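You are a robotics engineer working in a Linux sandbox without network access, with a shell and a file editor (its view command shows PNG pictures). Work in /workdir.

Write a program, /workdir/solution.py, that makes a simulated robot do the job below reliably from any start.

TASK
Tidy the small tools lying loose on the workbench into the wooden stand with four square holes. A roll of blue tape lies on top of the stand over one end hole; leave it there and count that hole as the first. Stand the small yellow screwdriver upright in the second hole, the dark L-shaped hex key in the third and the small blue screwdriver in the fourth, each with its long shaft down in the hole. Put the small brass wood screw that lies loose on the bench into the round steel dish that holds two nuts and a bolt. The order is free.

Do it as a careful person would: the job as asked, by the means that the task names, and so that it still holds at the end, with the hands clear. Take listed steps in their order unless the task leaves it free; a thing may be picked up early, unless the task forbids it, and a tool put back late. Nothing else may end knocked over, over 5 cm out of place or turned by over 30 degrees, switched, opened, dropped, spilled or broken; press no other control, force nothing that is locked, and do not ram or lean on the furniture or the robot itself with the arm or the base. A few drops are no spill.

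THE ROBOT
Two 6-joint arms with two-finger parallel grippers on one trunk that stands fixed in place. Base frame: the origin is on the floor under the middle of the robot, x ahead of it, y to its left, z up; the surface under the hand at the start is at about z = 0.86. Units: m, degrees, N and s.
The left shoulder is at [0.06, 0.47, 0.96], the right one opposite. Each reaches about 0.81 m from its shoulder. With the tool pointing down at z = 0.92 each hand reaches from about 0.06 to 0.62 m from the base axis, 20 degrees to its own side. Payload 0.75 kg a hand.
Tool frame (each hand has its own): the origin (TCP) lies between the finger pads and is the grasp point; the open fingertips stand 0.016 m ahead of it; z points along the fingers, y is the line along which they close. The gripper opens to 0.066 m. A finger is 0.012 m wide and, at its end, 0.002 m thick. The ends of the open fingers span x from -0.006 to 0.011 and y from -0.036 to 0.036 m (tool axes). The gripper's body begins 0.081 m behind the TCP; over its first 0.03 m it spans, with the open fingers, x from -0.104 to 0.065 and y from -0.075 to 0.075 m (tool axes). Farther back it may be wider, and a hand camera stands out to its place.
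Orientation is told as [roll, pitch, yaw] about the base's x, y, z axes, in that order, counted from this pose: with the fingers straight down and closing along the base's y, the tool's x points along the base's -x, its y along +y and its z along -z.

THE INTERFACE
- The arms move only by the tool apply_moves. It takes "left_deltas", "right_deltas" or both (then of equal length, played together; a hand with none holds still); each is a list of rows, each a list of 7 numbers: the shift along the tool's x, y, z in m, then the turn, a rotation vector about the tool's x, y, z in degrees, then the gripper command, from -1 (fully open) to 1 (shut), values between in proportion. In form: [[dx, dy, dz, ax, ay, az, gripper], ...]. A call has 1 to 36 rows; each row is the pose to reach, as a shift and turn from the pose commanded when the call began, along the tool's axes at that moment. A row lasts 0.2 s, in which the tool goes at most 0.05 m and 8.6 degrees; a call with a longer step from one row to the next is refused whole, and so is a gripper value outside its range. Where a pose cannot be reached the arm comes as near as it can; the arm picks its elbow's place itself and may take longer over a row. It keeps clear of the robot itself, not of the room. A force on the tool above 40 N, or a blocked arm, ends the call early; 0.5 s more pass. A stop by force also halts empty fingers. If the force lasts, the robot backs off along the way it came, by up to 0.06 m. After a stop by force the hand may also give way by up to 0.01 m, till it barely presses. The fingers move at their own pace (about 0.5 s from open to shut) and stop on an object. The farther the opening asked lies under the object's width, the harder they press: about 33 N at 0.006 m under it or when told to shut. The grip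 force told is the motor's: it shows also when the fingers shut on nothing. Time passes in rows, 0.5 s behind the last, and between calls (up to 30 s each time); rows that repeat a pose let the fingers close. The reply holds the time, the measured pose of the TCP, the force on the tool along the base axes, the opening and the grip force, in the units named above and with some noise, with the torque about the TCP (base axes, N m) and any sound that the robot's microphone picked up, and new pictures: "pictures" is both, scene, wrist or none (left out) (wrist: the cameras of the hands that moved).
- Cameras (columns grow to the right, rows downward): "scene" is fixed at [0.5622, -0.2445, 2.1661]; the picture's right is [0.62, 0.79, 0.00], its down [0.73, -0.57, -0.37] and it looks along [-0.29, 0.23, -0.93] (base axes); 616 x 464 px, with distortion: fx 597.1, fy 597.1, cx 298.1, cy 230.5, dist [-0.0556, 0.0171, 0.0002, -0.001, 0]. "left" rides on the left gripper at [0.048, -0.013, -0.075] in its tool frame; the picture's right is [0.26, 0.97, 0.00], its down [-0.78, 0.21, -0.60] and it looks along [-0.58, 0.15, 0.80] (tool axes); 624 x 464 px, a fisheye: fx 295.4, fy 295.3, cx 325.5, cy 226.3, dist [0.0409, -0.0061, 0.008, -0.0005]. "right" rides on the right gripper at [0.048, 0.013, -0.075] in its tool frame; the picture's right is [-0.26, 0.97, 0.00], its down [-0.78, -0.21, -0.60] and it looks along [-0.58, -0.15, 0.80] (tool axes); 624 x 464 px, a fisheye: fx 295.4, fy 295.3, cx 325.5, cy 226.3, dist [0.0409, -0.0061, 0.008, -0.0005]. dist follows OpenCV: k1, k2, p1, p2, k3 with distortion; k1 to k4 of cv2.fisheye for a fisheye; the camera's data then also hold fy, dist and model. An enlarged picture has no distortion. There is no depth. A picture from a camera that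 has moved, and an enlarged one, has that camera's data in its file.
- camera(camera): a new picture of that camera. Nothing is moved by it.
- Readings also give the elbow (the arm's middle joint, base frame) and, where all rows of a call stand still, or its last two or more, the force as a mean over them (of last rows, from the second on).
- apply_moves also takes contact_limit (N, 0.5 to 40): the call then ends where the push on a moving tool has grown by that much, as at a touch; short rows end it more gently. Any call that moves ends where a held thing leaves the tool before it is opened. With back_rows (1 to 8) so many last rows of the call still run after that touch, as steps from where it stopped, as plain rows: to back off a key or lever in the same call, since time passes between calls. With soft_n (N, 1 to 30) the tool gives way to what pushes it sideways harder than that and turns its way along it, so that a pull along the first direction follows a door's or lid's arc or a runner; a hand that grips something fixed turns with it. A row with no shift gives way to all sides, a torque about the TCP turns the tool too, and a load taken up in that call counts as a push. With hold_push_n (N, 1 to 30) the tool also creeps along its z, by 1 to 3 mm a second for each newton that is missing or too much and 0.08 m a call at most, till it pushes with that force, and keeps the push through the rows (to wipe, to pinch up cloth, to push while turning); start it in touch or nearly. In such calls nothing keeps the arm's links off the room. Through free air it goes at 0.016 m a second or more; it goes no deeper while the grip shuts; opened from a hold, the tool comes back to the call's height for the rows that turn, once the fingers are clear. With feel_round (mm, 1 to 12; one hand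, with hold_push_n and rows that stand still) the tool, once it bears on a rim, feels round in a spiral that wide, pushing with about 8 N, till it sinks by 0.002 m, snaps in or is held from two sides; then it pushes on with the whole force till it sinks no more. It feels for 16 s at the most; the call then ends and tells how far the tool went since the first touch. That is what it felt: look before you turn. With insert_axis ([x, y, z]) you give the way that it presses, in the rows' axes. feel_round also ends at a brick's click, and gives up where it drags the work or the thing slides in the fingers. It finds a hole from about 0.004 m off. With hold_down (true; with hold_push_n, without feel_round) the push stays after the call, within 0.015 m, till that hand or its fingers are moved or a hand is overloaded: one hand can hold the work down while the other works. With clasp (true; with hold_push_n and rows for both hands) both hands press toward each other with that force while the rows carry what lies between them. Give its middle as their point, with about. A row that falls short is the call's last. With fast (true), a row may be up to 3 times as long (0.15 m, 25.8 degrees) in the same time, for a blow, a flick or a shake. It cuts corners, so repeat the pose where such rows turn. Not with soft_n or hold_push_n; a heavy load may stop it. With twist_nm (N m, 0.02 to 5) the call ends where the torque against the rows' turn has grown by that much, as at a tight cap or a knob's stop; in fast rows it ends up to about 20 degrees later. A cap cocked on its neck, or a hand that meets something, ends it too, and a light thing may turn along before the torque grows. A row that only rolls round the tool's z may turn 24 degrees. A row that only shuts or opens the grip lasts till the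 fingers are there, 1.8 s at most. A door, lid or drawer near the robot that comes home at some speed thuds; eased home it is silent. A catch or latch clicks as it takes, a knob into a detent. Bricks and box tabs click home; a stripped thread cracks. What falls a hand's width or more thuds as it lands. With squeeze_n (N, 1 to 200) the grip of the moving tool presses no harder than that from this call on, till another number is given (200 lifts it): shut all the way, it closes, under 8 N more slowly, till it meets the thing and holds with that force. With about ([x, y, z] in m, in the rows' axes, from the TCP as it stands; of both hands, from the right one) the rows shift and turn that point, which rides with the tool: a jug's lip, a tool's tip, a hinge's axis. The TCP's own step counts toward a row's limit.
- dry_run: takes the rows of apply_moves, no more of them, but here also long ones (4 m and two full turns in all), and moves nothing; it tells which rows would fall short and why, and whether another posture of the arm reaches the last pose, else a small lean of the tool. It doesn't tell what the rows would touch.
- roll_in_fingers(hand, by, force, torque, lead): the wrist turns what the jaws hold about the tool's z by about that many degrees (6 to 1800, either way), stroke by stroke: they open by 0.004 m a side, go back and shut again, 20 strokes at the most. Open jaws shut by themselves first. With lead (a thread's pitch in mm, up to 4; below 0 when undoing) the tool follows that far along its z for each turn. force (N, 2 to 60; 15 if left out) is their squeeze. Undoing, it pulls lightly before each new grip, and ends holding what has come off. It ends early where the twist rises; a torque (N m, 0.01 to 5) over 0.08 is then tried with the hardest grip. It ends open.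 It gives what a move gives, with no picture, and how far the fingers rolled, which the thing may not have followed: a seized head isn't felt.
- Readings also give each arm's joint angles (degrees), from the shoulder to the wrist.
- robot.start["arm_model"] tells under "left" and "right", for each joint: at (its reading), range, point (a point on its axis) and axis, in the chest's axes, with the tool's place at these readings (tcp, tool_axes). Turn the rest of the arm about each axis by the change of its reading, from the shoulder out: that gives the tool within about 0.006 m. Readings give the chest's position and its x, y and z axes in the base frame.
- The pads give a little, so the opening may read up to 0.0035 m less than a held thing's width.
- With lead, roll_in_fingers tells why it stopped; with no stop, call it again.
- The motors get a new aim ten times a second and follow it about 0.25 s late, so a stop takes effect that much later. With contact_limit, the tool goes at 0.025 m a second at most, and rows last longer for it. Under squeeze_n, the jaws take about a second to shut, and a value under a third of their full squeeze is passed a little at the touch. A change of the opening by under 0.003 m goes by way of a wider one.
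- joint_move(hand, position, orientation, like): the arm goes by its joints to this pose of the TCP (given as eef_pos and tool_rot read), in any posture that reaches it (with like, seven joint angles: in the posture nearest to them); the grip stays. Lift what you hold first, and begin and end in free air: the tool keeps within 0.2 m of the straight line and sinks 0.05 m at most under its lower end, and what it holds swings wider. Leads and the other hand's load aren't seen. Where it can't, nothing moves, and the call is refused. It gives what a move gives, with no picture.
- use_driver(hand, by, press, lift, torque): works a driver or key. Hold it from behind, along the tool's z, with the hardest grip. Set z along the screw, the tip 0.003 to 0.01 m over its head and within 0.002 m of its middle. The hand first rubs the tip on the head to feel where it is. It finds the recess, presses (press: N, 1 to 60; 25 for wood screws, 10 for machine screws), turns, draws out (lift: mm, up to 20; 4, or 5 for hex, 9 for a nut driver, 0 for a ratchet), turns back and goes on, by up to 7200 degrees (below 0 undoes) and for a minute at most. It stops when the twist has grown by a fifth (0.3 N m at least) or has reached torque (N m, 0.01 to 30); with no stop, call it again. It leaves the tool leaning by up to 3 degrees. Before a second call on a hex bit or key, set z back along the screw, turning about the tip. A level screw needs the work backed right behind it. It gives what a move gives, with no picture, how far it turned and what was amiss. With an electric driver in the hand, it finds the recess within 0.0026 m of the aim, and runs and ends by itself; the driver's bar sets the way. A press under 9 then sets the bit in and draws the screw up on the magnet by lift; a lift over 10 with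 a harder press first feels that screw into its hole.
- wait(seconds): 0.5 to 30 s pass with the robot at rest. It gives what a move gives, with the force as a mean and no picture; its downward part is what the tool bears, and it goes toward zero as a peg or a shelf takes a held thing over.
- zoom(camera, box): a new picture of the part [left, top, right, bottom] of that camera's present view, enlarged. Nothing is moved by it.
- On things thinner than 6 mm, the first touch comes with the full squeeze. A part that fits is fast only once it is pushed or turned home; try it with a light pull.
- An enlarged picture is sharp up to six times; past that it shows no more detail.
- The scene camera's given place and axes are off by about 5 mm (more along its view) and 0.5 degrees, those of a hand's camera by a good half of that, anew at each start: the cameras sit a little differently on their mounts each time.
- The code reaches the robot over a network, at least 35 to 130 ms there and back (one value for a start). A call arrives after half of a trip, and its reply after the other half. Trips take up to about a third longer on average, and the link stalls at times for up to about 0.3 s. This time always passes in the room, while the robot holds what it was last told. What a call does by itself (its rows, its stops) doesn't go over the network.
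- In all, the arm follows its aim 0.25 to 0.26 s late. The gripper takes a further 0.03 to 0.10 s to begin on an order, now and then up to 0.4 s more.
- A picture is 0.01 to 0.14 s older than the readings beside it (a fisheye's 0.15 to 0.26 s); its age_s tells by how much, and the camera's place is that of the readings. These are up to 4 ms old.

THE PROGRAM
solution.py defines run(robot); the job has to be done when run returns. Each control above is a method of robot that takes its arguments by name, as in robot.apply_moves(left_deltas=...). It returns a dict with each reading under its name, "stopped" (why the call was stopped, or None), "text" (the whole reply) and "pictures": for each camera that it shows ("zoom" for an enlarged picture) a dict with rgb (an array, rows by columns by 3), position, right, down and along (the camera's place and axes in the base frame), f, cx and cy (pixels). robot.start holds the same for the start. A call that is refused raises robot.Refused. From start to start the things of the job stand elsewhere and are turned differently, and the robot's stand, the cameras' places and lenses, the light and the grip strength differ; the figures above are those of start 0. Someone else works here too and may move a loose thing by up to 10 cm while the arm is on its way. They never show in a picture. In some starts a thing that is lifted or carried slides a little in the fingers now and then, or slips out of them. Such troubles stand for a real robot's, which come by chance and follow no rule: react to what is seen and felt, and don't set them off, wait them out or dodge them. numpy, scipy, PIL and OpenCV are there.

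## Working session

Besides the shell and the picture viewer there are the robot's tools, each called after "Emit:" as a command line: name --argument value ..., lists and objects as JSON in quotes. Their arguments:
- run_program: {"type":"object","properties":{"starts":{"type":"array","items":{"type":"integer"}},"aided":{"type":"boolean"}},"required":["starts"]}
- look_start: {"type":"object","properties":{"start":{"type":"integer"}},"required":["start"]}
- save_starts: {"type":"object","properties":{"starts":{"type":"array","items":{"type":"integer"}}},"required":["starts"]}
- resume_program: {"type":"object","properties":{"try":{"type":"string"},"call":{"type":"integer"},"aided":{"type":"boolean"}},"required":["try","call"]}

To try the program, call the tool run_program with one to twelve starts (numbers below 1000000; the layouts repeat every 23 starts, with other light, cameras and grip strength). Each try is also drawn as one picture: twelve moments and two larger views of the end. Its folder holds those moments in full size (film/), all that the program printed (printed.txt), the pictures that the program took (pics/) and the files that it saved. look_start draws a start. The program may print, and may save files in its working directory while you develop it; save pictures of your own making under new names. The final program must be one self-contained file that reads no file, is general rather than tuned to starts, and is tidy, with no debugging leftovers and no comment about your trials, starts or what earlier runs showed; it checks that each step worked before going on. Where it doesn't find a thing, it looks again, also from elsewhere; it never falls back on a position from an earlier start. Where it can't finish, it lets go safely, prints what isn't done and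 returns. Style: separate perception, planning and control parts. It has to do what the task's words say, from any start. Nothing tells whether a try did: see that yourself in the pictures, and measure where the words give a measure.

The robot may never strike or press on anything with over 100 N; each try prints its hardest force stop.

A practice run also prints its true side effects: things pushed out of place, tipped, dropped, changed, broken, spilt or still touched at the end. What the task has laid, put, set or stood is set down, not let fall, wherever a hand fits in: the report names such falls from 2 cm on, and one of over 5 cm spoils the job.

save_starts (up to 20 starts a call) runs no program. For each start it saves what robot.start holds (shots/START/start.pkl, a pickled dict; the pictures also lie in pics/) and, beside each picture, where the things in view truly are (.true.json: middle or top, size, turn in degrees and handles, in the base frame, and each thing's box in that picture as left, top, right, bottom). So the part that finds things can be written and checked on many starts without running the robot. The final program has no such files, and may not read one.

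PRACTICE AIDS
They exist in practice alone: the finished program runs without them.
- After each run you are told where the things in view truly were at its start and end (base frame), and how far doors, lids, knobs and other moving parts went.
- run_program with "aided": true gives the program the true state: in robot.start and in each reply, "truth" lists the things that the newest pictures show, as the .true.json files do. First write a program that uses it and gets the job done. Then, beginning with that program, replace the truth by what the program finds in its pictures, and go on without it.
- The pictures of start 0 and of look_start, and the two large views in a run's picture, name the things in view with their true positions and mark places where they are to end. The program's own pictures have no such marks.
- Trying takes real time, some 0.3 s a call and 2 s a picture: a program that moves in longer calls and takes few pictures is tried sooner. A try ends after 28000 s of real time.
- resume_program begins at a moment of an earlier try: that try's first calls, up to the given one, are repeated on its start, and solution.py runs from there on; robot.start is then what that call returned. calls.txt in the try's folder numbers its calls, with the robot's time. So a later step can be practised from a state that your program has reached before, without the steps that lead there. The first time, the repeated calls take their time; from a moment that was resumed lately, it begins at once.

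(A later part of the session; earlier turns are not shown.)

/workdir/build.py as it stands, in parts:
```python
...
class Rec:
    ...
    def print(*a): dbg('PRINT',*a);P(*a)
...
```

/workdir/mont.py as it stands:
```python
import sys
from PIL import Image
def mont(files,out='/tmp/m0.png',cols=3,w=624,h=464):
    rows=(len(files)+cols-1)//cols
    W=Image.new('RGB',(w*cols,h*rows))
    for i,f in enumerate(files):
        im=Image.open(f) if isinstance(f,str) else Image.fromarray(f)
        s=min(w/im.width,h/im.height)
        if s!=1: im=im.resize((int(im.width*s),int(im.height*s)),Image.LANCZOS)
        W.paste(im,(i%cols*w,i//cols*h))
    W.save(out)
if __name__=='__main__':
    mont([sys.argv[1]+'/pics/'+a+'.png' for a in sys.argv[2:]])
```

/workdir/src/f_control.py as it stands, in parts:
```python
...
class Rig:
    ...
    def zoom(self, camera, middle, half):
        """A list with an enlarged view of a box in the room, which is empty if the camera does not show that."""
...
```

View /tmp/m0.png

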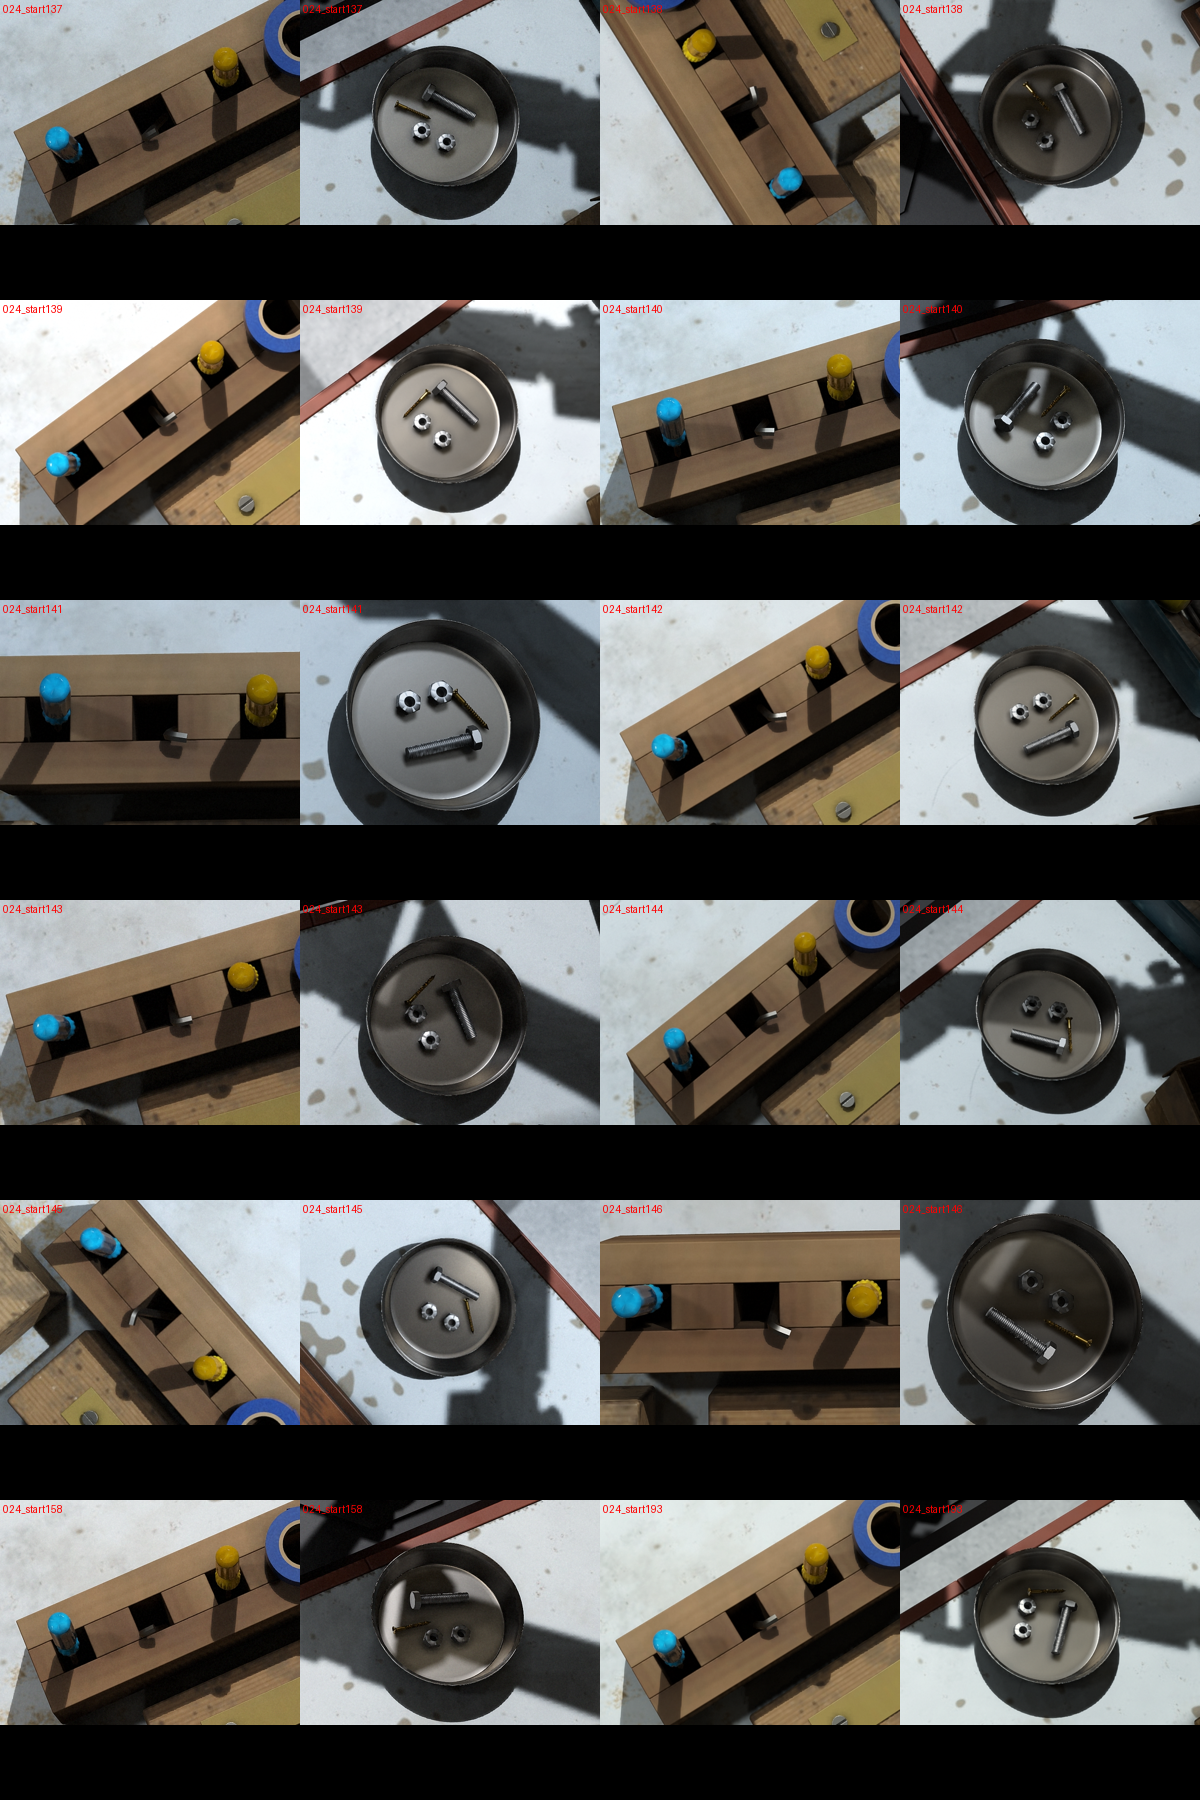

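```bash
cd /workdir && awk '$2>185 && $2<246' runs/024_start193/calls.txt | tr '\n' ';'; echo; echo; awk '$2>112 && $2<156' runs/024_start137/calls.txt | tr '\n' ';'; echo; ls runs/024_start193/pics | grep png | tr '\n' ' ' | cut -c1-1500; echo; ls runs/024_start137/pics | grep png | tr '\n' ' ' | cut -c1-1200
```

```text
108 189.7 s apply_moves;109 192.1 s apply_moves;110 192.1 s zoom;111 194.0 s apply_moves;112 194.1 s zoom;113 196.0 s apply_moves;114 196.0 s zoom;115 198.9 s apply_moves;116 201.1 s apply_moves;117 203.3 s apply_moves;118 204.6 s apply_moves;119 206.0 s apply_moves;120 207.3 s apply_moves;121 208.9 s apply_moves;122 210.5 s apply_moves;123 212.5 s apply_moves;124 215.0 s apply_moves;125 219.9 s apply_moves;126 222.3 s apply_moves;127 227.0 s apply_moves;128 231.4 s apply_moves;129 232.9 s apply_moves;130 233.0 s zoom;131 233.1 s zoom;132 233.1 s zoom;133 233.2 s zoom;134 233.3 s zoom;135 233.3 s zoom;136 233.4 s zoom;137 233.5 s zoom;138 233.5 s zoom;139 233.6 s zoom;140 234.9 s zoom;

63 113.9 s apply_moves;64 116.5 s apply_moves;65 116.6 s zoom;66 119.1 s apply_moves;67 119.2 s zoom;68 122.1 s apply_moves;69 124.3 s apply_moves;70 126.5 s apply_moves;71 127.9 s apply_moves;72 129.3 s apply_moves;73 130.7 s apply_moves;74 132.1 s apply_moves;75 134.1 s apply_moves;76 135.7 s apply_moves;77 137.7 s apply_moves;78 140.3 s apply_moves;79 145.1 s apply_moves;80 147.7 s apply_moves;81 152.4 s apply_moves;
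000_left.png 000_right.png 000_scene.png 001_left.png 002_right.png 004_left.png 005_right.png 008_left.png 009_right.png 011_left.png 012_right.png 015_left.png 016_right.png 018_left.png 019_right.png 022_left.png 023_right.png 025_left.png 026_right.png 029_left.png 030_right.png 032_left.png 033_right.png 036_left.png 037_right.png 040_zoom.png 041_zoom.png 042_zoom.png 043_zoom.png 044_zoom.png 045_zoom.png 046_zoom.png 047_zoom.png 048_zoom.png 049_zoom.png 050_zoom.png 056_left.png 060_zoom.png 061_zoom.png 062_zoom.png 063_zoom.png 064_zoom.png 065_zoom.png 066_zoom.png 067_zoom.png 068_zoom.png 069_zoom.png 070_zoom.png 076_left.png 079_left.png 095_zoom.png 096_zoom.png 097_zoom.png 098_zoom.png 099_zoom.png 100_zoom.png 101_zoom.png 102_zoom.png 103_zoom.png 104_zoom.png 105_zoom.png 106_zoom.png 112_left.png 114_left.png 130_zoom.png 132_zoom.png 134_zoom.png 153_zoom.png 154_zoom.png 155_zoom.png 156_zoom.png 157_zoom.png 158_zoom.png 159_zoom.png 160_zoom.png 161_zoom.png 162_zoom.png 163_zoom.png 168_left.png 170_left.png 186_zoom.png 188_zoom.png 192_zoom.png 211_zoom.png 212_zoom.png 213_zoom.png 214_zoom.png 215_zoom.png 216_zoom.png 217_zoom.png 218_zoom.png 219_zoom.png 220_zoom.png 221_zoom.png 222_zoom.png 226_right.png 228_right.png 252_zoom.png 254_zoom.png 256_zoom.png 274_zoom.png 275_zoom.png 276_zoom.png 277_zoom.png 278_zoom.png 279_zoom.png 280_zoom.png 281_zoom.png 282_zoom.png 283_zoom.png 284_zoom.png 285_zoom.png 286_zoom.png 287_zoom.png 291

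000_left.png 000_right.png 000_scene.png 001_left.png 002_right.png 004_left.png 005_right.png 008_left.png 009_right.png 011_left.png 012_right.png 015_left.png 016_right.png 018_left.png 019_right.png 022_left.png 023_right.png 025_left.png 026_right.png 029_left.png 030_right.png 032_left.png 033_right.png 036_left.png 037_right.png 040_zoom.png 041_zoom.png 042_zoom.png 043_zoom.png 044_zoom.png 045_zoom.png 046_zoom.png 047_zoom.png 048_zoom.png 049_zoom.png 050_zoom.png 058_right.png 060_right.png 079_zoom.png 081_zoom.png 102_zoom.png 103_zoom.png 104_zoom.png 105_zoom.png 106_zoom.png 107_zoom.png 108_zoom.png 109_zoom.png 110_zoom.png 111_zoom.png 112_zoom.png 117_left.png 119_left.png 156_zoom.png 157_zoom.png 158_zoom.png 159_zoom.png 160_zoom.png 161_zoom.png 162_zoom.png 163_zoom.png 164_zoom.png 165_zoom.png 166_zoom.png 167_zoom.png 173_left.png 176_left.png 199_zoom.png 201_zoom.png 204_zoom.png 223_zoom.png 224_zoom.png 225_zoom.png 226_zoom.png 227_zoom.png 228_zoom.png 229_zoom.png 230_zoom.png 231_zoom.png 232_zoom.png 233_zoom.png 234_zoom.png 238_right.png 240_right.png 260_zoom.png 262_zoom.png 264_zoom.png 283_zoom.png 284_zoom.png 285_zoom.png 286_zoom.png 
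```

```bash
cd /workdir && cat src/g_job.py
```

```text
# ======================================================================================
# The job
# ======================================================================================

# Poses of the left hand as x, y, z, yaw, pitch and roll; the right hand takes their mirror images.
LOOKING_POSES = ((0.3, 0.17, 1.08, 0, 20, 0), (0.42, 0.17, 1.06, 0, 0, -10), (0.46, 0.2, 1.08, -50, 20, 0),
                 (0.46, 0.24, 1.07, 40, 10, -15), (0.4, 0.25, 1.12, 0, 35, 0), (0.36, 0.3, 1.04, -30, 30, 15),
                 (0.52, 0.32, 1.06, -90, 10, 0), (0.5, 0.3, 1.1, -15, 15, 20), (0.3, 0.36, 1.1, -40, 20, -15),
                 (0.3, 0.26, 1.04, 20, 0, 0))
PARKING_POSE = (0.22, 0.68, 1.16, 50, 10, 0)
LOOKS_PER_SEARCH, TRIES_IN_A_ROW = 24, 4
TRIES_PER_THING = TRIES_IN_A_ROW * len(CLUTTER_EXCESSES)


def mirrored(hand, values):
    x, y, z, yaw, pitch, roll = values
    return pose(attitude(SIDE[hand] * yaw, pitch, SIDE[hand] * roll), [x, SIDE[hand] * y, z])


class Job:
    """The steps of the job, each checked before the next."""

    def __init__(self, robot):
        self.rig = Rig(robot)
        self.planner = Planner(self.rig.calibration)
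        self.scene = None
        self.grasp = None
        self.seen = {}  # where each thing lay when a hand last set out for it
        self.taken = {}  # where each thing lay when it was last picked up

    # Moving

    def route(self, hand, tool):
        goal = self.rig.calibration.chains[hand].solve(tool)
        if goal is None:
            return None
        load = self.grasp.load() if self.grasp is not None and self.grasp.hand == hand else None
        other = self.planner.body(OTHER[hand], self.rig.joints(OTHER[hand]), FULL_OPENING)
        opening = max(self.rig.opening(hand), self.rig.arms[hand].opening)
        return self.planner.route(hand, self.rig.joints(hand), goal, opening, other=other, load=load)

    def go(self, hand, *tools):
        """Takes a hand to the first of the poses to which there is a free route."""
        route = first_found(self.route(hand, tool) for tool in tools)
        if route is None:
            raise Mishap("no free route was found")
        self.rig.travel({hand: route})

    def rise(self, hand, height):
        """Lifts a hand straight up, by less where that would stretch its arm."""
        goals = [shifted(self.rig.tool(hand), share * height * UP) for share in (1, 0.85, 0.7)]
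        goal = next((goal for goal in goals if self.planner.reach(hand, goal) is not None), goals[-1])
        self.rig.travel(self.rig.straight(hand, goal), 0.012)

    def withdraw(self, hand):
        for tool in withdrawal(self.rig.tool(hand)):
            self.rig.travel(self.rig.straight(hand, tool), 0.012)

    def park(self, hands=tuple(SIDE)):
        for hand in sorted(hands, key=lambda hand: -SIDE[hand] * self.rig.tool(hand)[1, 3]):
            if gap(self.rig.tool(hand), mirrored(hand, PARKING_POSE))[0] > 0.06:
                self.go(hand, mirrored(hand, PARKING_POSE))

    # Looking

    def overview(self):
        """Enlarged views of the whole bench from the scene camera."""
        return [view for x in (0.31, 0.56) for y in (-0.45, -0.21, 0.03, 0.27, 0.51)
                for view in self.rig.zoom("scene", np.array([x, y, BENCH_Z]), np.array([0.14, 0.135, 0]))]

    def hand_shots(self):
        return [(hand, self.rig.look(hand), self.rig.joints(hand)) for hand in SIDE]

    def get_to_know(self):
        """Looks at the bench from many sides, calibrates the arms and cameras on that and maps the scene."""
        rig = self.rig
        shots = self.hand_shots()
        for rise in (0, 0.03):
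            for values in (*LOOKING_POSES, PARKING_POSE):
                rig.travel({hand: [rig.arms[hand].chain.solve(shifted(mirrored(hand, values), rise * UP))]
                            for hand in SIDE})
                if values != PARKING_POSE:
                    shots += self.hand_shots()
            overview = self.overview()
            if rig.calibration.fit(shots + [("scene", view, None) for view in overview]):
                break
        views = [view for _, view, _ in shots]
        stand, dish, edge = [first_found(map(find, [overview, *zip(views)]))
                             for find in (find_stand, find_dish, find_bench_edge)]
        if stand is None or edge is None:
            raise Mishap("the stand or the bench's edge was not found")
        self.scene = Scene(stand, dish, edge)
        self.scene.lying, self.scene.sure = find_lying(overview, KINDS, edge, self.scene.decoys)
        self.scene.clutter = Clutter(views + overview, rig.calibration.landmarks, edge, self.is_known)
        self.planner = Planner(rig.calibration, self.scene)

    def is_known(self, spots):
        points = spots.reshape(-1, 3)
        known = fixture_distance(self.scene, points) < 0.012
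        for kind, frame in self.scene.lying.items():
            known |= cdist(points, place(frame, spheres_of(kind)[0])).min(1) < kind.radius + 0.012
        return known.reshape(spots.shape[:-1])

    def survey(self):
        """Looks anew, with the arms out of the way, what is in its place and where the rest lies."""
        self.park()
        scene, overview = self.scene, self.overview()
        scene.dish = first_found([find_dish(overview), scene.dish])
        score, stand = refit_stand(overview, scene.stand, 0.012)
        dbg("restand", score, (stand - scene.stand)[:3, 3] * 1000)
        scene.stand = stand if score > 0.3 else first_found([find_stand(overview), scene.stand])
        shown = {kind for kind in self.taken if self.shows_in_place(kind)}
        scene.lying, scene.sure = find_lying(overview, set(KINDS) - shown, scene.edge, scene.decoys)
        scene.stowed = shown | (scene.stowed - set(scene.lying))

    def close_up(self, kind):
        """An enlarged view of the place where a thing belongs."""
        if kind is SCREW:
            return self.rig.zoom("scene", self.scene.dish, np.array([0.08, 0.08, 0.03]))
        return self.rig.zoom("scene", hole_middle(self.scene.stand, HOLE_NUMBERS[kind]), 0.06)

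    def shows_in_place(self, kind):
        views = self.close_up(kind)
        return is_in_dish(views, self.scene.dish) if kind is SCREW else is_in_hole(views, self.scene.stand, kind)

    def look_around(self, hand, kind, spot):
        """The thing's frame if a hand's camera shows all of it on the free bench near a spot, else None."""
        def is_possible(frame):
            ends = ends_of(kind, frame)
            shown = views[0].shows(views[0].project(ends)) & ~self.planner.is_hidden(ends, views[0].frame[:3, 3])
            return shown.all() and np.median(self.planner.room_for(kind, frame)) > -0.003

        views = self.rig.zoom(hand, spot, (0.06 + kind.length / 2) * np.array([1, 1, 0])) or [self.rig.look(hand)]
        decoys = {each: [(1.0, middle) for _, middle in known] for each, known in self.scene.decoys.items()}
        found, sure = find_lying(views, [kind], self.scene.edge, decoys, is_possible)
        return found[kind] if sure else None

    def search_with_hands(self, kind, eye):
        """The frame of a thing, or None, from looks through the hands' cameras into what an eye cannot see."""
        ahead = [np.polyval(self.scene.edge, 0), 0, BENCH_Z]
        near, frame = middle_of(kind, self.seen[kind]) if kind in self.seen else ahead, None
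        for spot, hand, tool in itertools.islice(self.planner.search_round(eye, near), LOOKS_PER_SEARCH):
            self.park([OTHER[hand]])
            self.rig.arms[hand].opening = FULL_OPENING
            dbg("look at", spot, hand, tool[:3, 2])
            if attempt(self.go, hand, tool) and (frame := self.look_around(hand, kind, spot)) is not None:
                break
        self.park()
        return frame

    def locate(self, kind):
        """The frame of a lying thing. The hands' cameras are asked where the scene camera leaves a doubt."""
        frame, eye = self.scene.lying.get(kind), self.rig.scene_camera()
        if kind in self.scene.sure or frame is not None and kind not in self.seen:
            self.seen[kind] = frame
        if kind not in self.scene.sure or kind is HEX_KEY and self.planner.is_hidden(ends_of(kind, frame), eye).any():
            frame = first_found([self.search_with_hands(kind, eye), frame])
        if frame is None:
            raise Mishap(f"the {kind.name} is nowhere to be seen")
        self.scene.lying[kind] = self.seen[kind] = frame
        return frame

    def sight(self, grasp, frame, aside):
        """The thing's frame, moved by up to so far aside to where the camera of the hand over it sees it."""
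        score, seen = refit([self.rig.look(grasp.hand)], grasp.kind, frame, (0.006, aside), 3)
        offset = place(inverse(frame), place(seen, [grasp.grip, 0, 0]))
        dbg("sight", score, offset * 1000 - [grasp.grip * 1000, 0, 0], np.degrees(wrap(bearing(seen) - bearing(frame))))
        if score < 0.25:
            raise Mishap(f"the {grasp.kind.name} is not where it was seen")
        return shifted(frame, offset[1] * frame[:3, 1])

    def measure_hold(self):
        """Lets the free hand's camera see how the thing sits in the fingers; tells how far its tip was off, or None."""
        grasp, tool = self.grasp, self.rig.tool(self.grasp.hand)
        frame, tip = tool @ grasp.held, [grasp.kind.length, 0, 0]
        half = np.array([0.04, 0.04, grasp.kind.length / 2 + 0.02])
        seen = first_found(refit_held(view, grasp.kind, frame, grasp.grip)
                           for view in self.rig.zoom(OTHER[grasp.hand], middle_of(grasp.kind, frame), half))
        if seen is None:
            return None
        grasp.held = inverse(tool) @ seen
        dbg("held", 1000 * (place(seen, tip) - place(frame, tip)))
        return np.linalg.norm(place(seen, tip) - place(frame, tip))

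    def watch(self, holder_tools, target):
        """Takes the free hand to where its camera shows the held thing."""
        hand = OTHER[self.grasp.hand]
        self.rig.arms[hand].opening = FULL_OPENING
        lookouts = self.planner.lookouts(hand, self.grasp.hand, holder_tools, target)
        for first in range(0, len(lookouts), 2)[:3]:
            self.go(hand, *lookouts[first:])
            self.check_hold()
            if self.measure_hold() is not None:
                return
        raise Mishap(f"the {self.grasp.kind.name} does not show in the fingers")

    # Handling

    def holds(self, grasp):
        width = 2 * grasp.kind.radius if grasp.kind.handle else grasp.kind.shaft_width
        return max(width - 0.011, 0.0005) < self.rig.opening(grasp.hand) < width + 0.005

    def check_hold(self):
        if not self.holds(self.grasp):
            raise Mishap(f"the {self.grasp.kind.name} slipped out of the fingers")

    def pick(self, grasp):
        rig, hand, kind = self.rig, grasp.hand, grasp.kind
        frame = self.scene.lying[kind]
        rig.arms[hand].opening = grasp.opening
        self.go(hand, shifted(grasp.tool(frame), HOVER * UP))
        for height, aside in ((HOVER, 0.008), (0.014, 0.002)):
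            rig.settle(hand, shifted(grasp.tool(frame), height * UP))
            frame = self.sight(grasp, frame, aside)
        rig.settle(hand, shifted(grasp.tool(frame), 0.012 * UP))
        rig.lower(hand, grasp.tool(frame), 0.003 if kind.handle else 0.007)
        if kind.handle:
            rig.come_off(hand)
        dbg("down", (rig.tool(hand) - grasp.tool(frame))[:3, 3] * 1000, rig.reply[hand + "_contact_force"])
        rig.grip(hand, 0.0)
        dbg("gripped", rig.opening(hand), (rig.tool(hand) - grasp.tool(frame))[:3, 3] * 1000)
        if not self.holds(grasp):
            raise Mishap(f"the fingers missed the {kind.name}")
        self.grasp, self.taken[kind] = grasp, self.scene.lying.pop(kind)
        self.rise(hand, LIFT)
        self.check_hold()

    def release(self, opening):
        hand, self.grasp = self.grasp.hand, None
        self.rig.grip(hand, min(self.rig.opening(hand) + 0.007, opening - 0.004))
        self.rig.grip(hand, opening)

    def carry_over(self, spot):
        self.go(self.grasp.hand, shifted(self.grasp.tool(spot), LIFT * UP))
        self.check_hold()

    def lay(self, spot, opening):
        """Sets the thing that is held over a spot down there and lifts the hand off."""
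        hand, tool = self.grasp.hand, self.grasp.tool(spot)
        for height in (0.04, 0.014):
            self.rig.settle(hand, shifted(tool, height * UP), 0.003)
            self.check_hold()
        self.rig.lower(hand, shifted(tool, 0.001 * UP))
        self.release(opening)
        self.rise(hand, LIFT)

    def lay_in_dish(self, spot):
        """Sets the held screw down at a spot in the dish, unless the hand's camera shows that the dish was moved."""
        self.carry_over(spot)
        dish = find_dish([self.rig.look(self.grasp.hand)])
        dbg("dish off", None if dish is None else 1000 * (dish - self.scene.dish))
        if dish is not None and np.linalg.norm(dish - self.scene.dish) > 0.012:
            raise Mishap("the dish is not where it was seen")
        self.lay(spot, 0.016)

    def sweep(self, hand, tool, shift):
        """Pushes a lying thing along the bench with shut fingers."""
        rig = self.rig
        rig.arms[hand].opening = 0.0
        self.go(hand, shifted(tool, -HOVER * tool[:3, 2]))
        for back in (HOVER, 0.015):
            rig.settle(hand, shifted(tool, -back * tool[:3, 2]))
        rig.lower(hand, tool, 0.007)
        start = rig.tool(hand)
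        for share in (0.33, 0.67, 1.0):
            rig.travel(rig.straight(hand, shifted(start, share * shift)), 0.004)
            dbg("swept", (rig.tool(hand) - start)[:3, 3] * 1000, rig.reply[hand + "_contact_force"])
        self.rise(hand, HOVER)

    def stand_up(self, heavy_side):
        """Brings the held tool over its hole, sets it straight under the other hand's eye and lowers it in.

        So that it cannot tip far, a tool that is heavier on one side is stood near the wall on that side, and one
        with a handle is leaned on the near wall.
        """
        rig, grasp = self.rig, self.grasp
        hand, kind = grasp.hand, grasp.kind
        mouth = hole_middle(self.scene.stand, HOLE_NUMBERS[kind])
        azimuth = self.planned(self.planner.insertion(grasp))

        def tool_at(height):
            return grasp.tool(upright(kind, mouth + height * UP, azimuth))

        self.go(hand, tool_at(ENTRY + 0.01))
        self.watch([tool_at(ENTRY), tool_at(-0.04)], mouth + 0.06 * UP)
        for _ in range(4):
            askew = gap(rig.tool(hand), tool_at(ENTRY))[1] > 4
            if askew:
                azimuth = self.planned(self.planner.insertion(grasp))
            rig.settle(hand, tool_at(ENTRY if askew else 0.012))
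            self.check_hold()
            if (self.measure_hold() or 0) < 0.003 and not askew:
                break
        for height in (0.012, -0.02):
            rig.settle(hand, tool_at(height), 0.002, 0.01)
        nook = upright(kind, mouth, azimuth)[:3, :3] @ [0, 0.008 * heavy_side, -0.005 * abs(heavy_side)]
        for aside in nook + 0.0045 * np.array([(0, 0, 0), (0, 0, 0), (0, 1, 0), (0, -1, 0), (1, 0, 0), (-1, 0, 0)]):
            if kind.handle:
                self.measure_hold()
            depth = deepest(grasp, mouth, azimuth)
            rig.settle(hand, shifted(tool_at(0.018 - depth), aside), 0.002, 0.01)
            rig.lower(hand, shifted(tool_at(-depth), aside))
            dbg("in", depth, (rig.tool(hand) - tool_at(-depth))[:3, 3] * 1000, rig.reply[hand + "_contact_force"])
            if not kind.handle or not self.holds(grasp) or rig.miss(hand, tool_at(-depth))[1] < 0.004:
                break
        if kind.handle:
            rig.travel(rig.straight(hand, grasp.tool(leaning(kind, rig.tool(hand) @ grasp.held))), 0.005)
            dbg("leaned", rig.reply[hand + "_contact_force"])
        self.release(release_opening(kind))
        self.withdraw(hand)

    @staticmethod
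    def planned(result):
        """What the planner found, without its cost."""
        if result is None:
            raise Mishap("no way to go on is in reach")
        return result[1]

    def put_away(self, kind):
        """Takes a thing to its place, or at least to a spot from where that can be done."""
        if kind is SCREW and self.scene.dish is None:
            raise Mishap("the dish was not found")
        frame, planner = self.locate(kind), self.planner
        if grasp := planner.stowing_grasp(kind, frame):
            dbg("grasp", kind.name, grasp.hand, grasp.cost, grasp.held[:3, 0], grasp.opening)
            if kind is SCREW:
                contents = dish_contents(self.close_up(kind), self.scene.dish)
                self.pick(grasp)
                self.lay_in_dish(self.planned(planner.dish_spot(grasp, frame, contents)))
            else:
                heavy_side = 0 if kind.handle else leg_side(self.rig.zoom("scene", frame[:3, 3], 0.05), frame)
                self.pick(grasp)
                self.stand_up(heavy_side)
            self.scene.stowed.add(kind)
        elif restaging := planner.restaging(kind, frame):
            grasp, spot = restaging
            dbg("restage", kind.name, grasp.hand, grasp.cost, middle_of(kind, spot), np.degrees(bearing(spot)))
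            self.pick(grasp)
            self.carry_over(spot)
            self.lay(spot, grasp.opening)
        elif sweep := planner.sweep(kind, frame):
            dbg("sweep", kind.name, sweep[0], sweep[1][:3, 2], sweep[2])
            self.sweep(*sweep)
        else:
            raise Mishap(f"no hand can get at the {kind.name}")

    def put_back(self):
        """Lays the held thing where it was taken from."""
        grasp = self.grasp
        tip = place(self.rig.tool(grasp.hand) @ grasp.held, [[grasp.kind.length, 0, 0]])
        if fixture_distance(self.scene, tip)[0] < 0.01:
            self.rise(grasp.hand, STAND_TOP + ENTRY - tip[0, 2])
        self.carry_over(self.taken[grasp.kind])
        self.lay(self.taken[grasp.kind], grasp.opening)

    def let_go(self):
        """Lowers the held thing as far as there is room under it and releases it."""
        rig, hand = self.rig, self.grasp.hand
        for _ in range(8):
            room = self.planner.clearance(hand, rig.joints(hand), rig.opening(hand), self.grasp.load())
            if room < 0.005 or not attempt(rig.nudge, hand, -0.8 * room):
                break
        self.release(self.grasp.opening)

    def recover(self):
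        """After a mishap: sets down what is still held and takes the hands clear of things."""
        rig = self.rig
        for step in (self.put_back, self.put_back, self.let_go):
            if self.grasp is not None and self.holds(self.grasp):
                attempt(step)
        self.grasp = None
        for hand in SIDE:
            if rig.arms[hand].opening == 0:
                rig.grip(hand, min(rig.opening(hand) + 0.008, FULL_OPENING))
            if self.planner.clearance(hand, rig.joints(hand), rig.opening(hand)) < 0.025:
                self.withdraw(hand)

    def persist(self, step):
        """Runs a step, after a mishap again; tells whether it went well in the end."""
        for _ in range(3):
            if attempt(step):
                return True
            attempt(self.recover)
        return False

    def tidy_up(self):
        """Works on the things in rounds, each with less room to spare, until all are in place or the tries are up."""
        tries, informed = dict.fromkeys(KINDS, 0), self.persist(self.get_to_know)
        while informed and (waiting := [kind for kind in self.undone() if tries[kind] < TRIES_PER_THING]):
            kind = min(waiting, key=lambda kind: tries[kind] // TRIES_IN_A_ROW)
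            self.planner.clutter_excess = CLUTTER_EXCESSES[tries[kind] // TRIES_IN_A_ROW]
            tries[kind] += 1
            if not attempt(self.put_away, kind):
                attempt(self.recover)
            informed = self.persist(self.survey)

    def undone(self):
        return [kind for kind in KINDS if self.scene is None or kind not in self.scene.stowed]


def first_found(results):
    return next((result for result in results if result is not None), None)


def attempt(step, *arguments):
    """Runs a step and tells whether it went well. Pictures or poses that cannot be worked with count as a mishap."""
    try:
        step(*arguments)
    except (Mishap, ValueError, LookupError, ArithmeticError, cv2.error) as mishap:
        dbg("TRACE", __import__("traceback").format_exc()) if not isinstance(mishap, Mishap) else 0
        print(f"Mishap: {mishap}.")
        return False
    return True


def run(robot):
    job = Job(robot)
    job.tidy_up()
    names = ", ".join(kind.name for kind in job.undone())
    print(f"Not put away: {names}." if names else "Everything is put away.")
```

```bash
cd /workdir && cat > dev/peek.py <<'EOF'
import numpy as np
def run(robot):
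    s = robot.start
    for h in ("left", "right"):
        print(h, s[h + "_eef_pos"], s[h + "_contact_force"], s[h + "_opening"])
    r = robot.camera(camera="scene")
    p = r["pictures"]["scene"]
    for t in r["truth"]:
        if "hex" in str(t.get("name")) or "third" in str(t.get("name")):
            print({k: v for k, v in t.items() if k != "box"})
    for cam in ("left", "right"):
        p = robot.camera(camera=cam)["pictures"][cam]
        robot.zoom(camera=cam, box=[200, 130, 450, 330])
EOF
cp dev/peek.py solution.py; sed -n '/^class Rig/,$p' src/f_control.py | sed -n '/def settle/,/def come_off/p'; grep -n "def deepest" -A14 src/e_planning.py; grep -n "def release_opening" -A5 src/e_planning.py; grep -n "def withdrawal" -A8 src/e_planning.py; grep -n "HOLE_" src/*.py | head -12
```

```text
    def settle(self, hand, goal, tolerance=0.0015, step=0.015):
        """Goes straight to a pose in free air and corrects what the joints fall short, most of all sideways."""
        for _ in range(4):
            beside, above = self.miss(hand, goal)
            if beside < tolerance and abs(above) < 0.004 and gap(self.tool(hand), goal)[1] < 0.8:
                break
            self.travel(self.straight(hand, goal), step)
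            dbg("settle", hand, (self.tool(hand) - goal)[:3, 3] * 1000, gap(self.tool(hand), goal)[1], np.degrees(self.arms[hand].sag).round(2))

    def support(self, hand):
        """The upward force on a hand, with the friction of its joints."""
        return (self.reply.get(hand + "_mean force") or self.reply[hand + "_contact_force"])[2]

    def nudge(self, hand, rise):
        """Raises or lowers a hand's command by a little."""
        self.move({hand: [shifted(self.arms[hand].command, rise * UP)] * 4})

    def lower(self, hand, goal, beyond=0.0):
        """Sinks to a pose and in small steps so far beyond it. Where it meets something it stays, without pressing."""
        self.travel(self.straight(hand, shifted(goal, 0.006 * UP)), 0.005)
        above, pressing = self.miss(hand, goal)[1], np.clip(self.support(hand), 5.0, 7.0) + 3.0
        for _ in range(12):
            if above + beyond < 0.0008:
                break
            self.nudge(hand, -np.clip(above, 0.0012, 0.002))
            sunk, above = above - self.miss(hand, goal)[1], self.miss(hand, goal)[1]
            dbg("lower", round(above * 1000, 1), self.support(hand))
            if sunk < 0.0005 and self.support(hand) > pressing:
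                break
        for _ in range(4):
            if self.support(hand) > pressing - 0.5:
                self.nudge(hand, 0.0015)

    def come_off(self, hand):
60:def deepest(grasp, mouth, azimuth):
61-    """How far the tip goes into a hole before it is at the bottom or the fingers are at the stand."""
62-    tool = grasp.tool(upright(grasp.kind, mouth, azimuth))
63-    points = place(tool, FINGER) - mouth
64-    away = np.hypot(points[:, 0], points[:, 1])
65-    return min(HOLE_DEPTH - 0.001, (points[:, 2] - 0.004 - 0.12 * away)[away < STAND_HALF_WIDTH + 0.01].min())
66-
67-
68-def release_opening(kind):
69-    return 0.04 if kind.handle else 0.026
70-
71-
72-def withdrawal(tool):
73-    """The poses by which an open hand leaves a standing tool."""
74-    return [shifted(tool, 0.008 * UP - 0.01 * tool[:3, 2]), shifted(tool, 0.02 * UP - 0.055 * tool[:3, 2])]
68:def release_opening(kind):
69-    return 0.04 if kind.handle else 0.026
70-
71-
72-def withdrawal(tool):
73-    """The poses by which an open hand leaves a standing tool."""
72:def withdrawal(tool):
73-    """The poses by which an open hand leaves a standing tool."""
74-    return [shifted(tool, 0.008 * UP - 0.01 * tool[:3, 2]), shifted(tool, 0.02 * UP - 0.055 * tool[:3, 2])]
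75-
76-
77-def block_distance(*excesses):
78-    """The distance from a box or a cylinder, given by how far points lie beyond each of its bounds."""
79-    excesses = np.array(excesses)
80-    return np.linalg.norm(np.maximum(excesses, 0), axis=0) + np.minimum(excesses.max(0), 0)
src/c_detection.py:115:HOLE_NUMBERS = {HEX_KEY: 3, YELLOW: 2, BLUE: 4}
src/c_detection.py:118:HOLE_PITCH, HOLE_HALF, HOLE_DEPTH = 0.067, 0.014, 0.078
src/c_detection.py:306:    return place(stand, [HOLE_PITCH * (number - 1), 0, 0])
src/c_detection.py:311:    middle = np.array([2 * HOLE_PITCH, 0])
src/c_detection.py:319:        for offset, side in itertools.product((-HOLE_PITCH, 0, HOLE_PITCH), (-1, 1)):
src/c_detection.py:320:            edge = np.full_like(run, side * HOLE_HALF)
src/c_detection.py:348:        fits += [fit_outline(top, looks, OPEN_HOLES, 4 * HOLE_PITCH, tape + 2 * HOLE_PITCH * heading(angle),
src/c_detection.py:495:    height = (kind.length - HOLE_DEPTH) / 2
src/c_detection.py:496:    sheet = Sheet.level(views, hole_middle(stand, HOLE_NUMBERS[kind]) + height * UP, 0.025, 0.0005)
src/e_planning.py:65:    return min(HOLE_DEPTH - 0.001, (points[:, 2] - 0.004 - 0.12 * away)[away < STAND_HALF_WIDTH + 0.01].min())
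src/e_planning.py:90:    distances = [block_distance(np.abs(x - 1.5 * HOLE_PITCH) - 1.5 * HOLE_PITCH - STAND_END,
src/e_planning.py:94:                                STAND_TOP - HOLE_DEPTH + kind.length + 0.002)
```

Emit:
resume_program --try "024_start137" --call 74 --aided true

```text
start 137: the program ran to its end; ended at 133 s after 5 calls; force stops 0; side effects: hex key stout is still touched; picture: runs/025_start137/film.png
truly, at the start (base frame, m): blue screwdriver middle [0.415, -0.31, 0.868], turned -118.0 degrees; fourth hole of the tool stand top [0.45, -0.076, 0.872], turned -90.0 degrees; stout hex key middle [0.334, -0.079, 0.863], turned -102.0 degrees; third hole of the tool stand top [0.45, -0.009, 0.872], turned -90.0 degrees; yellow screwdriver middle [0.446, 0.264, 0.87], turned 126.0 degrees; second hole of the tool stand top [0.45, 0.058, 0.872], turned -90.0 degrees; brass wood screw middle [0.37, 0.261, 0.863], turned -100.0 degrees; steel parts dish middle [0.356, 0.452, 0.881], turned 33.0 degrees; insulating tape middle [0.45, 0.125, 0.959], turned -90.0 degrees; tool stand middle [0.45, 0.03, 0.905], turned -90.0 degrees; nail middle [0.555, -0.13, 0.946], slid to 0.0 (shut 0.0, open 0.029); left screw middle [0.555, 0.095, 0.917], turned to -1080.0 degrees (shut -1080.0, open 0.0); right screw middle [0.555, 0.015, 0.909], turned to 0.0 degrees (shut -1080.0, open 0.0); nut middle [0.356, 0.43, 0.878], turned 38.0 degrees; beech block with a brass plate middle [0.555, 0.055, 0.883], turned -90.0 degrees; nut middle [0.378, 0.447, 0.878], turned 43.0 degrees
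truly, at the end (base frame, m): blue screwdriver middle [0.415, -0.31, 0.868], turned -118.0 degrees; fourth hole of the tool stand top [0.45, -0.076, 0.872], turned -90.0 degrees; stout hex key middle [0.453, 0.004, 0.929], turned 88.0 degrees; third hole of the tool stand top [0.45, -0.009, 0.872], turned -90.0 degrees; yellow screwdriver middle [0.446, 0.264, 0.87], turned 126.0 degrees; second hole of the tool stand top [0.45, 0.058, 0.872], turned -90.0 degrees; brass wood screw middle [0.37, 0.261, 0.863], turned -100.0 degrees; steel parts dish middle [0.356, 0.452, 0.881], turned 33.0 degrees; tool stand middle [0.45, 0.03, 0.905], turned -90.0 degrees; insulating tape middle [0.45, 0.125, 0.959], turned -90.0 degrees; right screw middle [0.555, 0.015, 0.909], turned to 0.0 degrees (shut -1080.0, open 0.0); beech block with a brass plate middle [0.555, 0.055, 0.883], turned -90.0 degrees; left screw middle [0.555, 0.095, 0.917], turned to -1080.0 degrees (shut -1080.0, open 0.0); left screw thread middle [0.555, 0.095, 0.91], slid to -0.0075 (shut -0.008, open 0.0); nail middle [0.555, -0.13, 0.946], slid to 0.0 (shut 0.0, open 0.029); bent pin middle [0.565, -0.188, 0.937], turned -90.0 degrees
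truly, parts that move: nail slides from 0 (shut) to 29 (open) mm: 0 at the start, 0 to 0 on the way, 0 at the end; left screw turns from -1080 (shut) to 0 (open) degrees: -1080 at the start, -1080 to -1080 on the way, -1080 at the end; right screw turns from -1080 (shut) to 0 (open) degrees: 0 at the start, 0 to 0 on the way, 0 at the end; vice jaw slides from 0 (shut) to 80 (open) mm: 0 at the start, 0 to 0 on the way, 0 at the end; left screw thread slides from -8 (shut) to 0 (open) mm: -7.5 at the start, -7.5 to -7.5 on the way, -7.5 at the end
left [0.458, 0.1572, 1.0925] [-5.0, 3.3, -0.5] 0.0659
right [0.4448, -0.0098, 0.9611] [1.0, 4.1, 4.9] 0.005
{'name': 'stout hex key', 'centre': [0.453, 0.004, 0.929], 'size': [0.093, 0.015, 0.006], 'yaw': 90.0, 'tilt': 90, 'foot_top_z': [0.882, 0.975]}
{'name': 'third hole of the tool stand', 'top': [0.45, -0.009, 0.872], 'size': [0.028, 0.028], 'yaw': -90.0}
```

```bash
cd /workdir && ls runs/025_start137/pics | grep png | tail -6; python - <<'EOF'
import sys,glob;sys.path[:0]=['/workdir']
from mont import mont
from PIL import Image
import numpy as np
f=sorted(glob.glob('/workdir/runs/025_start137/pics/*.png'))[-4:]
mont([np.array(Image.open(p).convert('RGB')) for p in f],cols=2,w=600,h=450)
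EOF
sed -n 95,122p src/c_detection.py; grep -n "def upright" -A12 src/e_planning.py; grep -n "def leg_side" -A14 src/c_detection.py
```

```text
092_scene.png
093_left.png
094_zoom.png
095_right.png
096_zoom.png
    length: float
    radius: float
    handle: float
    shaft_width: float
    grip_places: tuple  # where it may be held to be put away
    balance: tuple  # at which shares of its length it may be held to be carried level
    sure_score: float  # from which on a match of its outline leaves no doubt
    outline: tuple  # for each look: its weight and its boxes as (from x, to x, from y, to y) in mm


HEX_KEY = Kind("hex key", 0.093, 0.0028, 0.0, 0.0055, (0.018,), (0.45, 0.25, 0.7), 0.66,
               (("steel", 1.0, ((0, 93, -2.8, 2.8), (0, 5.5, 0, 12.5))),))
YELLOW = Kind("yellow screwdriver", 0.144, 0.0098, 0.078, 0.0046, (0.026, 0.018), (0.25, 0.45, 0.12), 0.7,
              (("yellow", 0.7, ((0, 43, -9, 9), (43, 57, -6.5, 6.5), (57, 77, -9, 9))),
               ("steel", 0.3, ((80, 144, -2.5, 2.5),))))
BLUE = Kind("blue screwdriver", 0.155, 0.0087, 0.085, 0.005, (0.034, 0.02), (0.3, 0.15), 0.7,
            (("cyan", 0.7, ((0, 60, -8.5, 8.5), (60, 77, -6, 6), (77, 84, -7.5, 7.5))),
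             ("steel", 0.3, ((87, 154, -2.5, 2.5),))))
SCREW = Kind("brass screw", 0.04, 0.003, 0.0, 0.004, (0.016, 0.022), (0.4, 0.55), 0.5,
             (("brass", 1.0, ((0, 3, -3.6, 3.6), (3, 30, -2, 2), (30, 39, -1.3, 1.3))),))
HOLE_NUMBERS = {HEX_KEY: 3, YELLOW: 2, BLUE: 4}
KINDS = (HEX_KEY, YELLOW, BLUE, SCREW)

HOLE_PITCH, HOLE_HALF, HOLE_DEPTH = 0.067, 0.014, 0.078
STAND_TOP, STAND_HALF_WIDTH, STAND_END = BENCH_Z + 0.09, 0.04, 0.045
TAPE_RADIUS, TAPE_TOP = 0.031, STAND_TOP + 0.019
DISH_RADIUS, DISH_FLOOR_RADIUS, DISH_RIM, DISH_FLOOR = 0.074, 0.06, BENCH_Z + 0.042, BENCH_Z + 0.014
OPEN_HOLES = (("hollow", 1.0, tuple((67 * n - 14, 67 * n + 14, -14, 14) for n in (1, 2, 3))),)
50:def upright(kind, tip, azimuth):
51-    """The frame of a thing that hangs tip down from a hand that points along the azimuth."""
52-    return pose(np.column_stack([-UP, np.cross(heading(azimuth), UP), -heading(azimuth)]), tip + kind.length * UP)
53-
54-
55-def leaning(kind, frame):
56-    """The frame of an upright thing after it is tipped about its tip toward the hand, as far as a hole has play."""
57-    return frame @ pose(turn(np.radians([0, 2.5, 0])), [kind.length, 0, 0]) @ pose(np.eye(3), [-kind.length, 0, 0])
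58-
59-
60-def deepest(grasp, mouth, azimuth):
61-    """How far the tip goes into a hole before it is at the bottom or the fingers are at the stand."""
62-    tool = grasp.tool(upright(grasp.kind, mouth, azimuth))
287:def leg_side(views, frame):
288-    """To which side of its frame, 1 or -1, the short leg of the lying hex key points."""
289-    sheet = Sheet(views, frame, (-0.02, -0.025), (0.025, 0.025), 0.0005)
290-    spots = [[(x, side * y, 0) for x in (0.001, 0.003, 0.005) for y in (0.007, 0.009, 0.011)] for side in (1, -1)]
291-    return np.sign(np.subtract(*sample(evidence(sheet, "steel"), sheet.cells(place(frame, spots))).mean(1)))
292-
293-
294-def edge_strengths(sheet):
295-    """The slopes of the log brightness along a sheet's columns and rows."""
296-    logs = cv2.GaussianBlur(np.log(sheet.rgb.mean(-1) + 0.1), (0, 0), 0.0006 / sheet.step)
297-    inner = cv2.erode(np.uint8(sheet.seen), disc(0.005, sheet.step))
298-    return [inner * np.gradient(logs, axis=axis) * 0.001 / sheet.step for axis in (1, 0)]
299-
300-
301-def sample(values, cells):
```

View /tmp/m0.png

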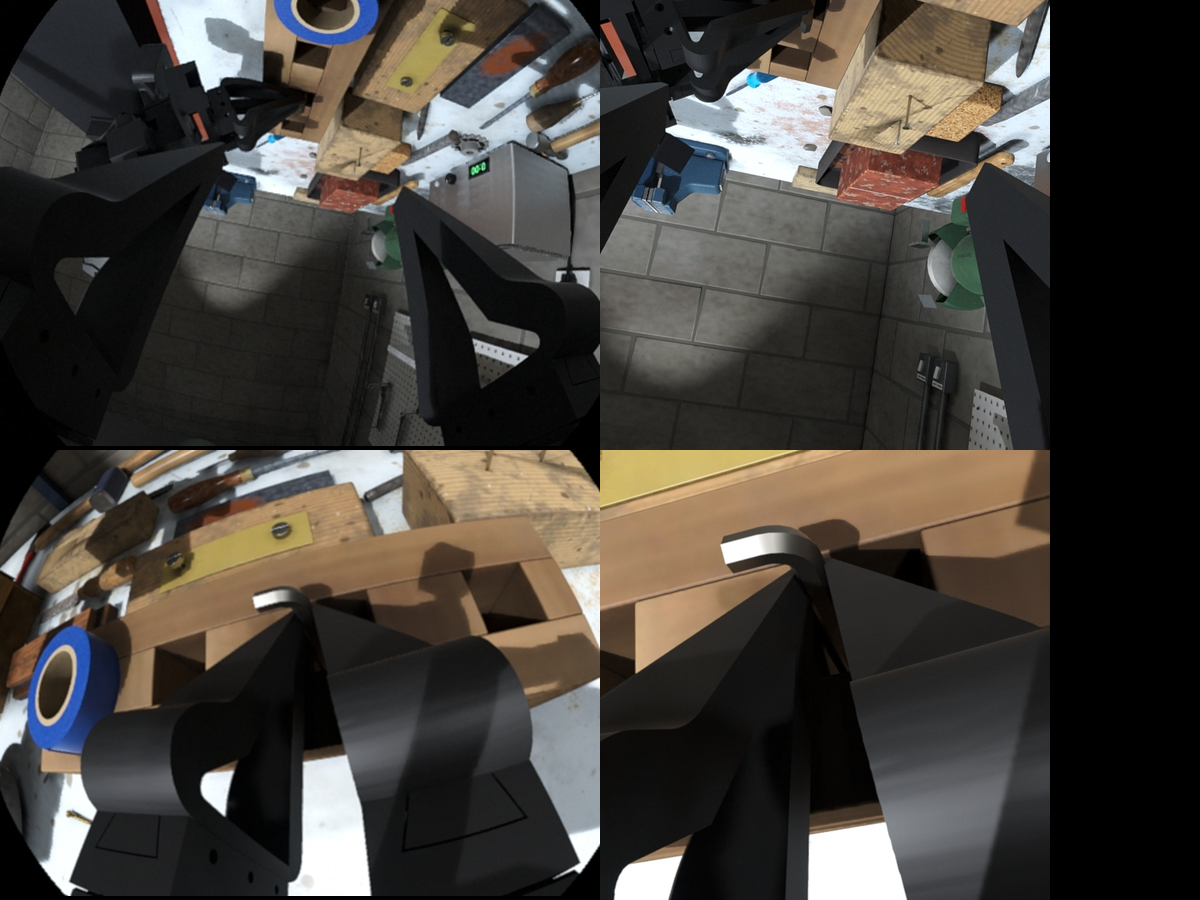

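Emit:
resume_program --try "024_start137" --call 76 --aided true

```text
start 137: the program ran to its end; ended at 136 s after 5 calls; force stops 0; side effects: tool stand is still touched; picture: runs/026_start137/film.png
truly, at the start (base frame, m): blue screwdriver middle [0.415, -0.31, 0.868], turned -118.0 degrees; fourth hole of the tool stand top [0.45, -0.076, 0.872], turned -90.0 degrees; stout hex key middle [0.334, -0.079, 0.863], turned -102.0 degrees; third hole of the tool stand top [0.45, -0.009, 0.872], turned -90.0 degrees; yellow screwdriver middle [0.446, 0.264, 0.87], turned 126.0 degrees; second hole of the tool stand top [0.45, 0.058, 0.872], turned -90.0 degrees; brass wood screw middle [0.37, 0.261, 0.863], turned -100.0 degrees; steel parts dish middle [0.356, 0.452, 0.881], turned 33.0 degrees; insulating tape middle [0.45, 0.125, 0.959], turned -90.0 degrees; tool stand middle [0.45, 0.03, 0.905], turned -90.0 degrees; nail middle [0.555, -0.13, 0.946], slid to 0.0 (shut 0.0, open 0.029); left screw middle [0.555, 0.095, 0.917], turned to -1080.0 degrees (shut -1080.0, open 0.0); right screw middle [0.555, 0.015, 0.909], turned to 0.0 degrees (shut -1080.0, open 0.0); nut middle [0.356, 0.43, 0.878], turned 38.0 degrees; beech block with a brass plate middle [0.555, 0.055, 0.883], turned -90.0 degrees; nut middle [0.378, 0.447, 0.878], turned 43.0 degrees
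truly, at the end (base frame, m): blue screwdriver middle [0.415, -0.31, 0.868], turned -118.0 degrees; fourth hole of the tool stand top [0.451, -0.071, 0.872], turned -90.0 degrees; stout hex key middle [0.456, -0.002, 0.919], turned -58.0 degrees; third hole of the tool stand top [0.451, -0.004, 0.872], turned -90.0 degrees; yellow screwdriver middle [0.446, 0.264, 0.87], turned 126.0 degrees; second hole of the tool stand top [0.451, 0.063, 0.872], turned -90.0 degrees; steel parts dish middle [0.356, 0.452, 0.881], turned 33.0 degrees; tool stand middle [0.451, 0.035, 0.905], turned -90.0 degrees; right screw middle [0.555, 0.015, 0.909], turned to 0.0 degrees (shut -1080.0, open 0.0); insulating tape middle [0.451, 0.129, 0.959], turned -90.0 degrees; beech block with a brass plate middle [0.555, 0.055, 0.883], turned -90.0 degrees; left screw middle [0.555, 0.095, 0.917], turned to -1080.0 degrees (shut -1080.0, open 0.0); left screw thread middle [0.555, 0.095, 0.91], slid to -0.0075 (shut -0.008, open 0.0); nail middle [0.555, -0.13, 0.946], slid to 0.0 (shut 0.0, open 0.029); bent pin middle [0.565, -0.188, 0.937], turned -90.0 degrees; pine block middle [0.555, -0.185, 0.895], turned -90.0 degrees
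truly, parts that move: nail slides from 0 (shut) to 29 (open) mm: 0 at the start, 0 to 0 on the way, 0 at the end; left screw turns from -1080 (shut) to 0 (open) degrees: -1080 at the start, -1080 to -1080 on the way, -1080 at the end; right screw turns from -1080 (shut) to 0 (open) degrees: 0 at the start, 0 to 0 on the way, 0 at the end; left screw thread slides from -8 (shut) to 0 (open) mm: -7.5 at the start, -7.5 to -7.5 on the way, -7.5 at the end
left [0.4581, 0.157, 1.0924] [-4.2, 2.8, -0.2] 0.0659
right [0.4458, -0.0108, 0.961] [0.2, 1.1, 0.3] 0.0259
{'name': 'stout hex key', 'centre': [0.456, -0.002, 0.919], 'size': [0.093, 0.015, 0.006], 'yaw': -58.0, 'tilt': 81, 'foot_top_z': [0.872, 0.965]}
{'name': 'third hole of the tool stand', 'top': [0.451, -0.004, 0.872], 'size': [0.028, 0.028], 'yaw': -90.0}
```

```bash
cd /workdir && cp dev/solution_024.py solution.py && md5sum solution.py && df -h /workdir | tail -1
```

```text
3d21694dc6b6f50fa7a4d82ce9732be1  solution.py
/dev/vda        252G   13G   69G  16% /
```

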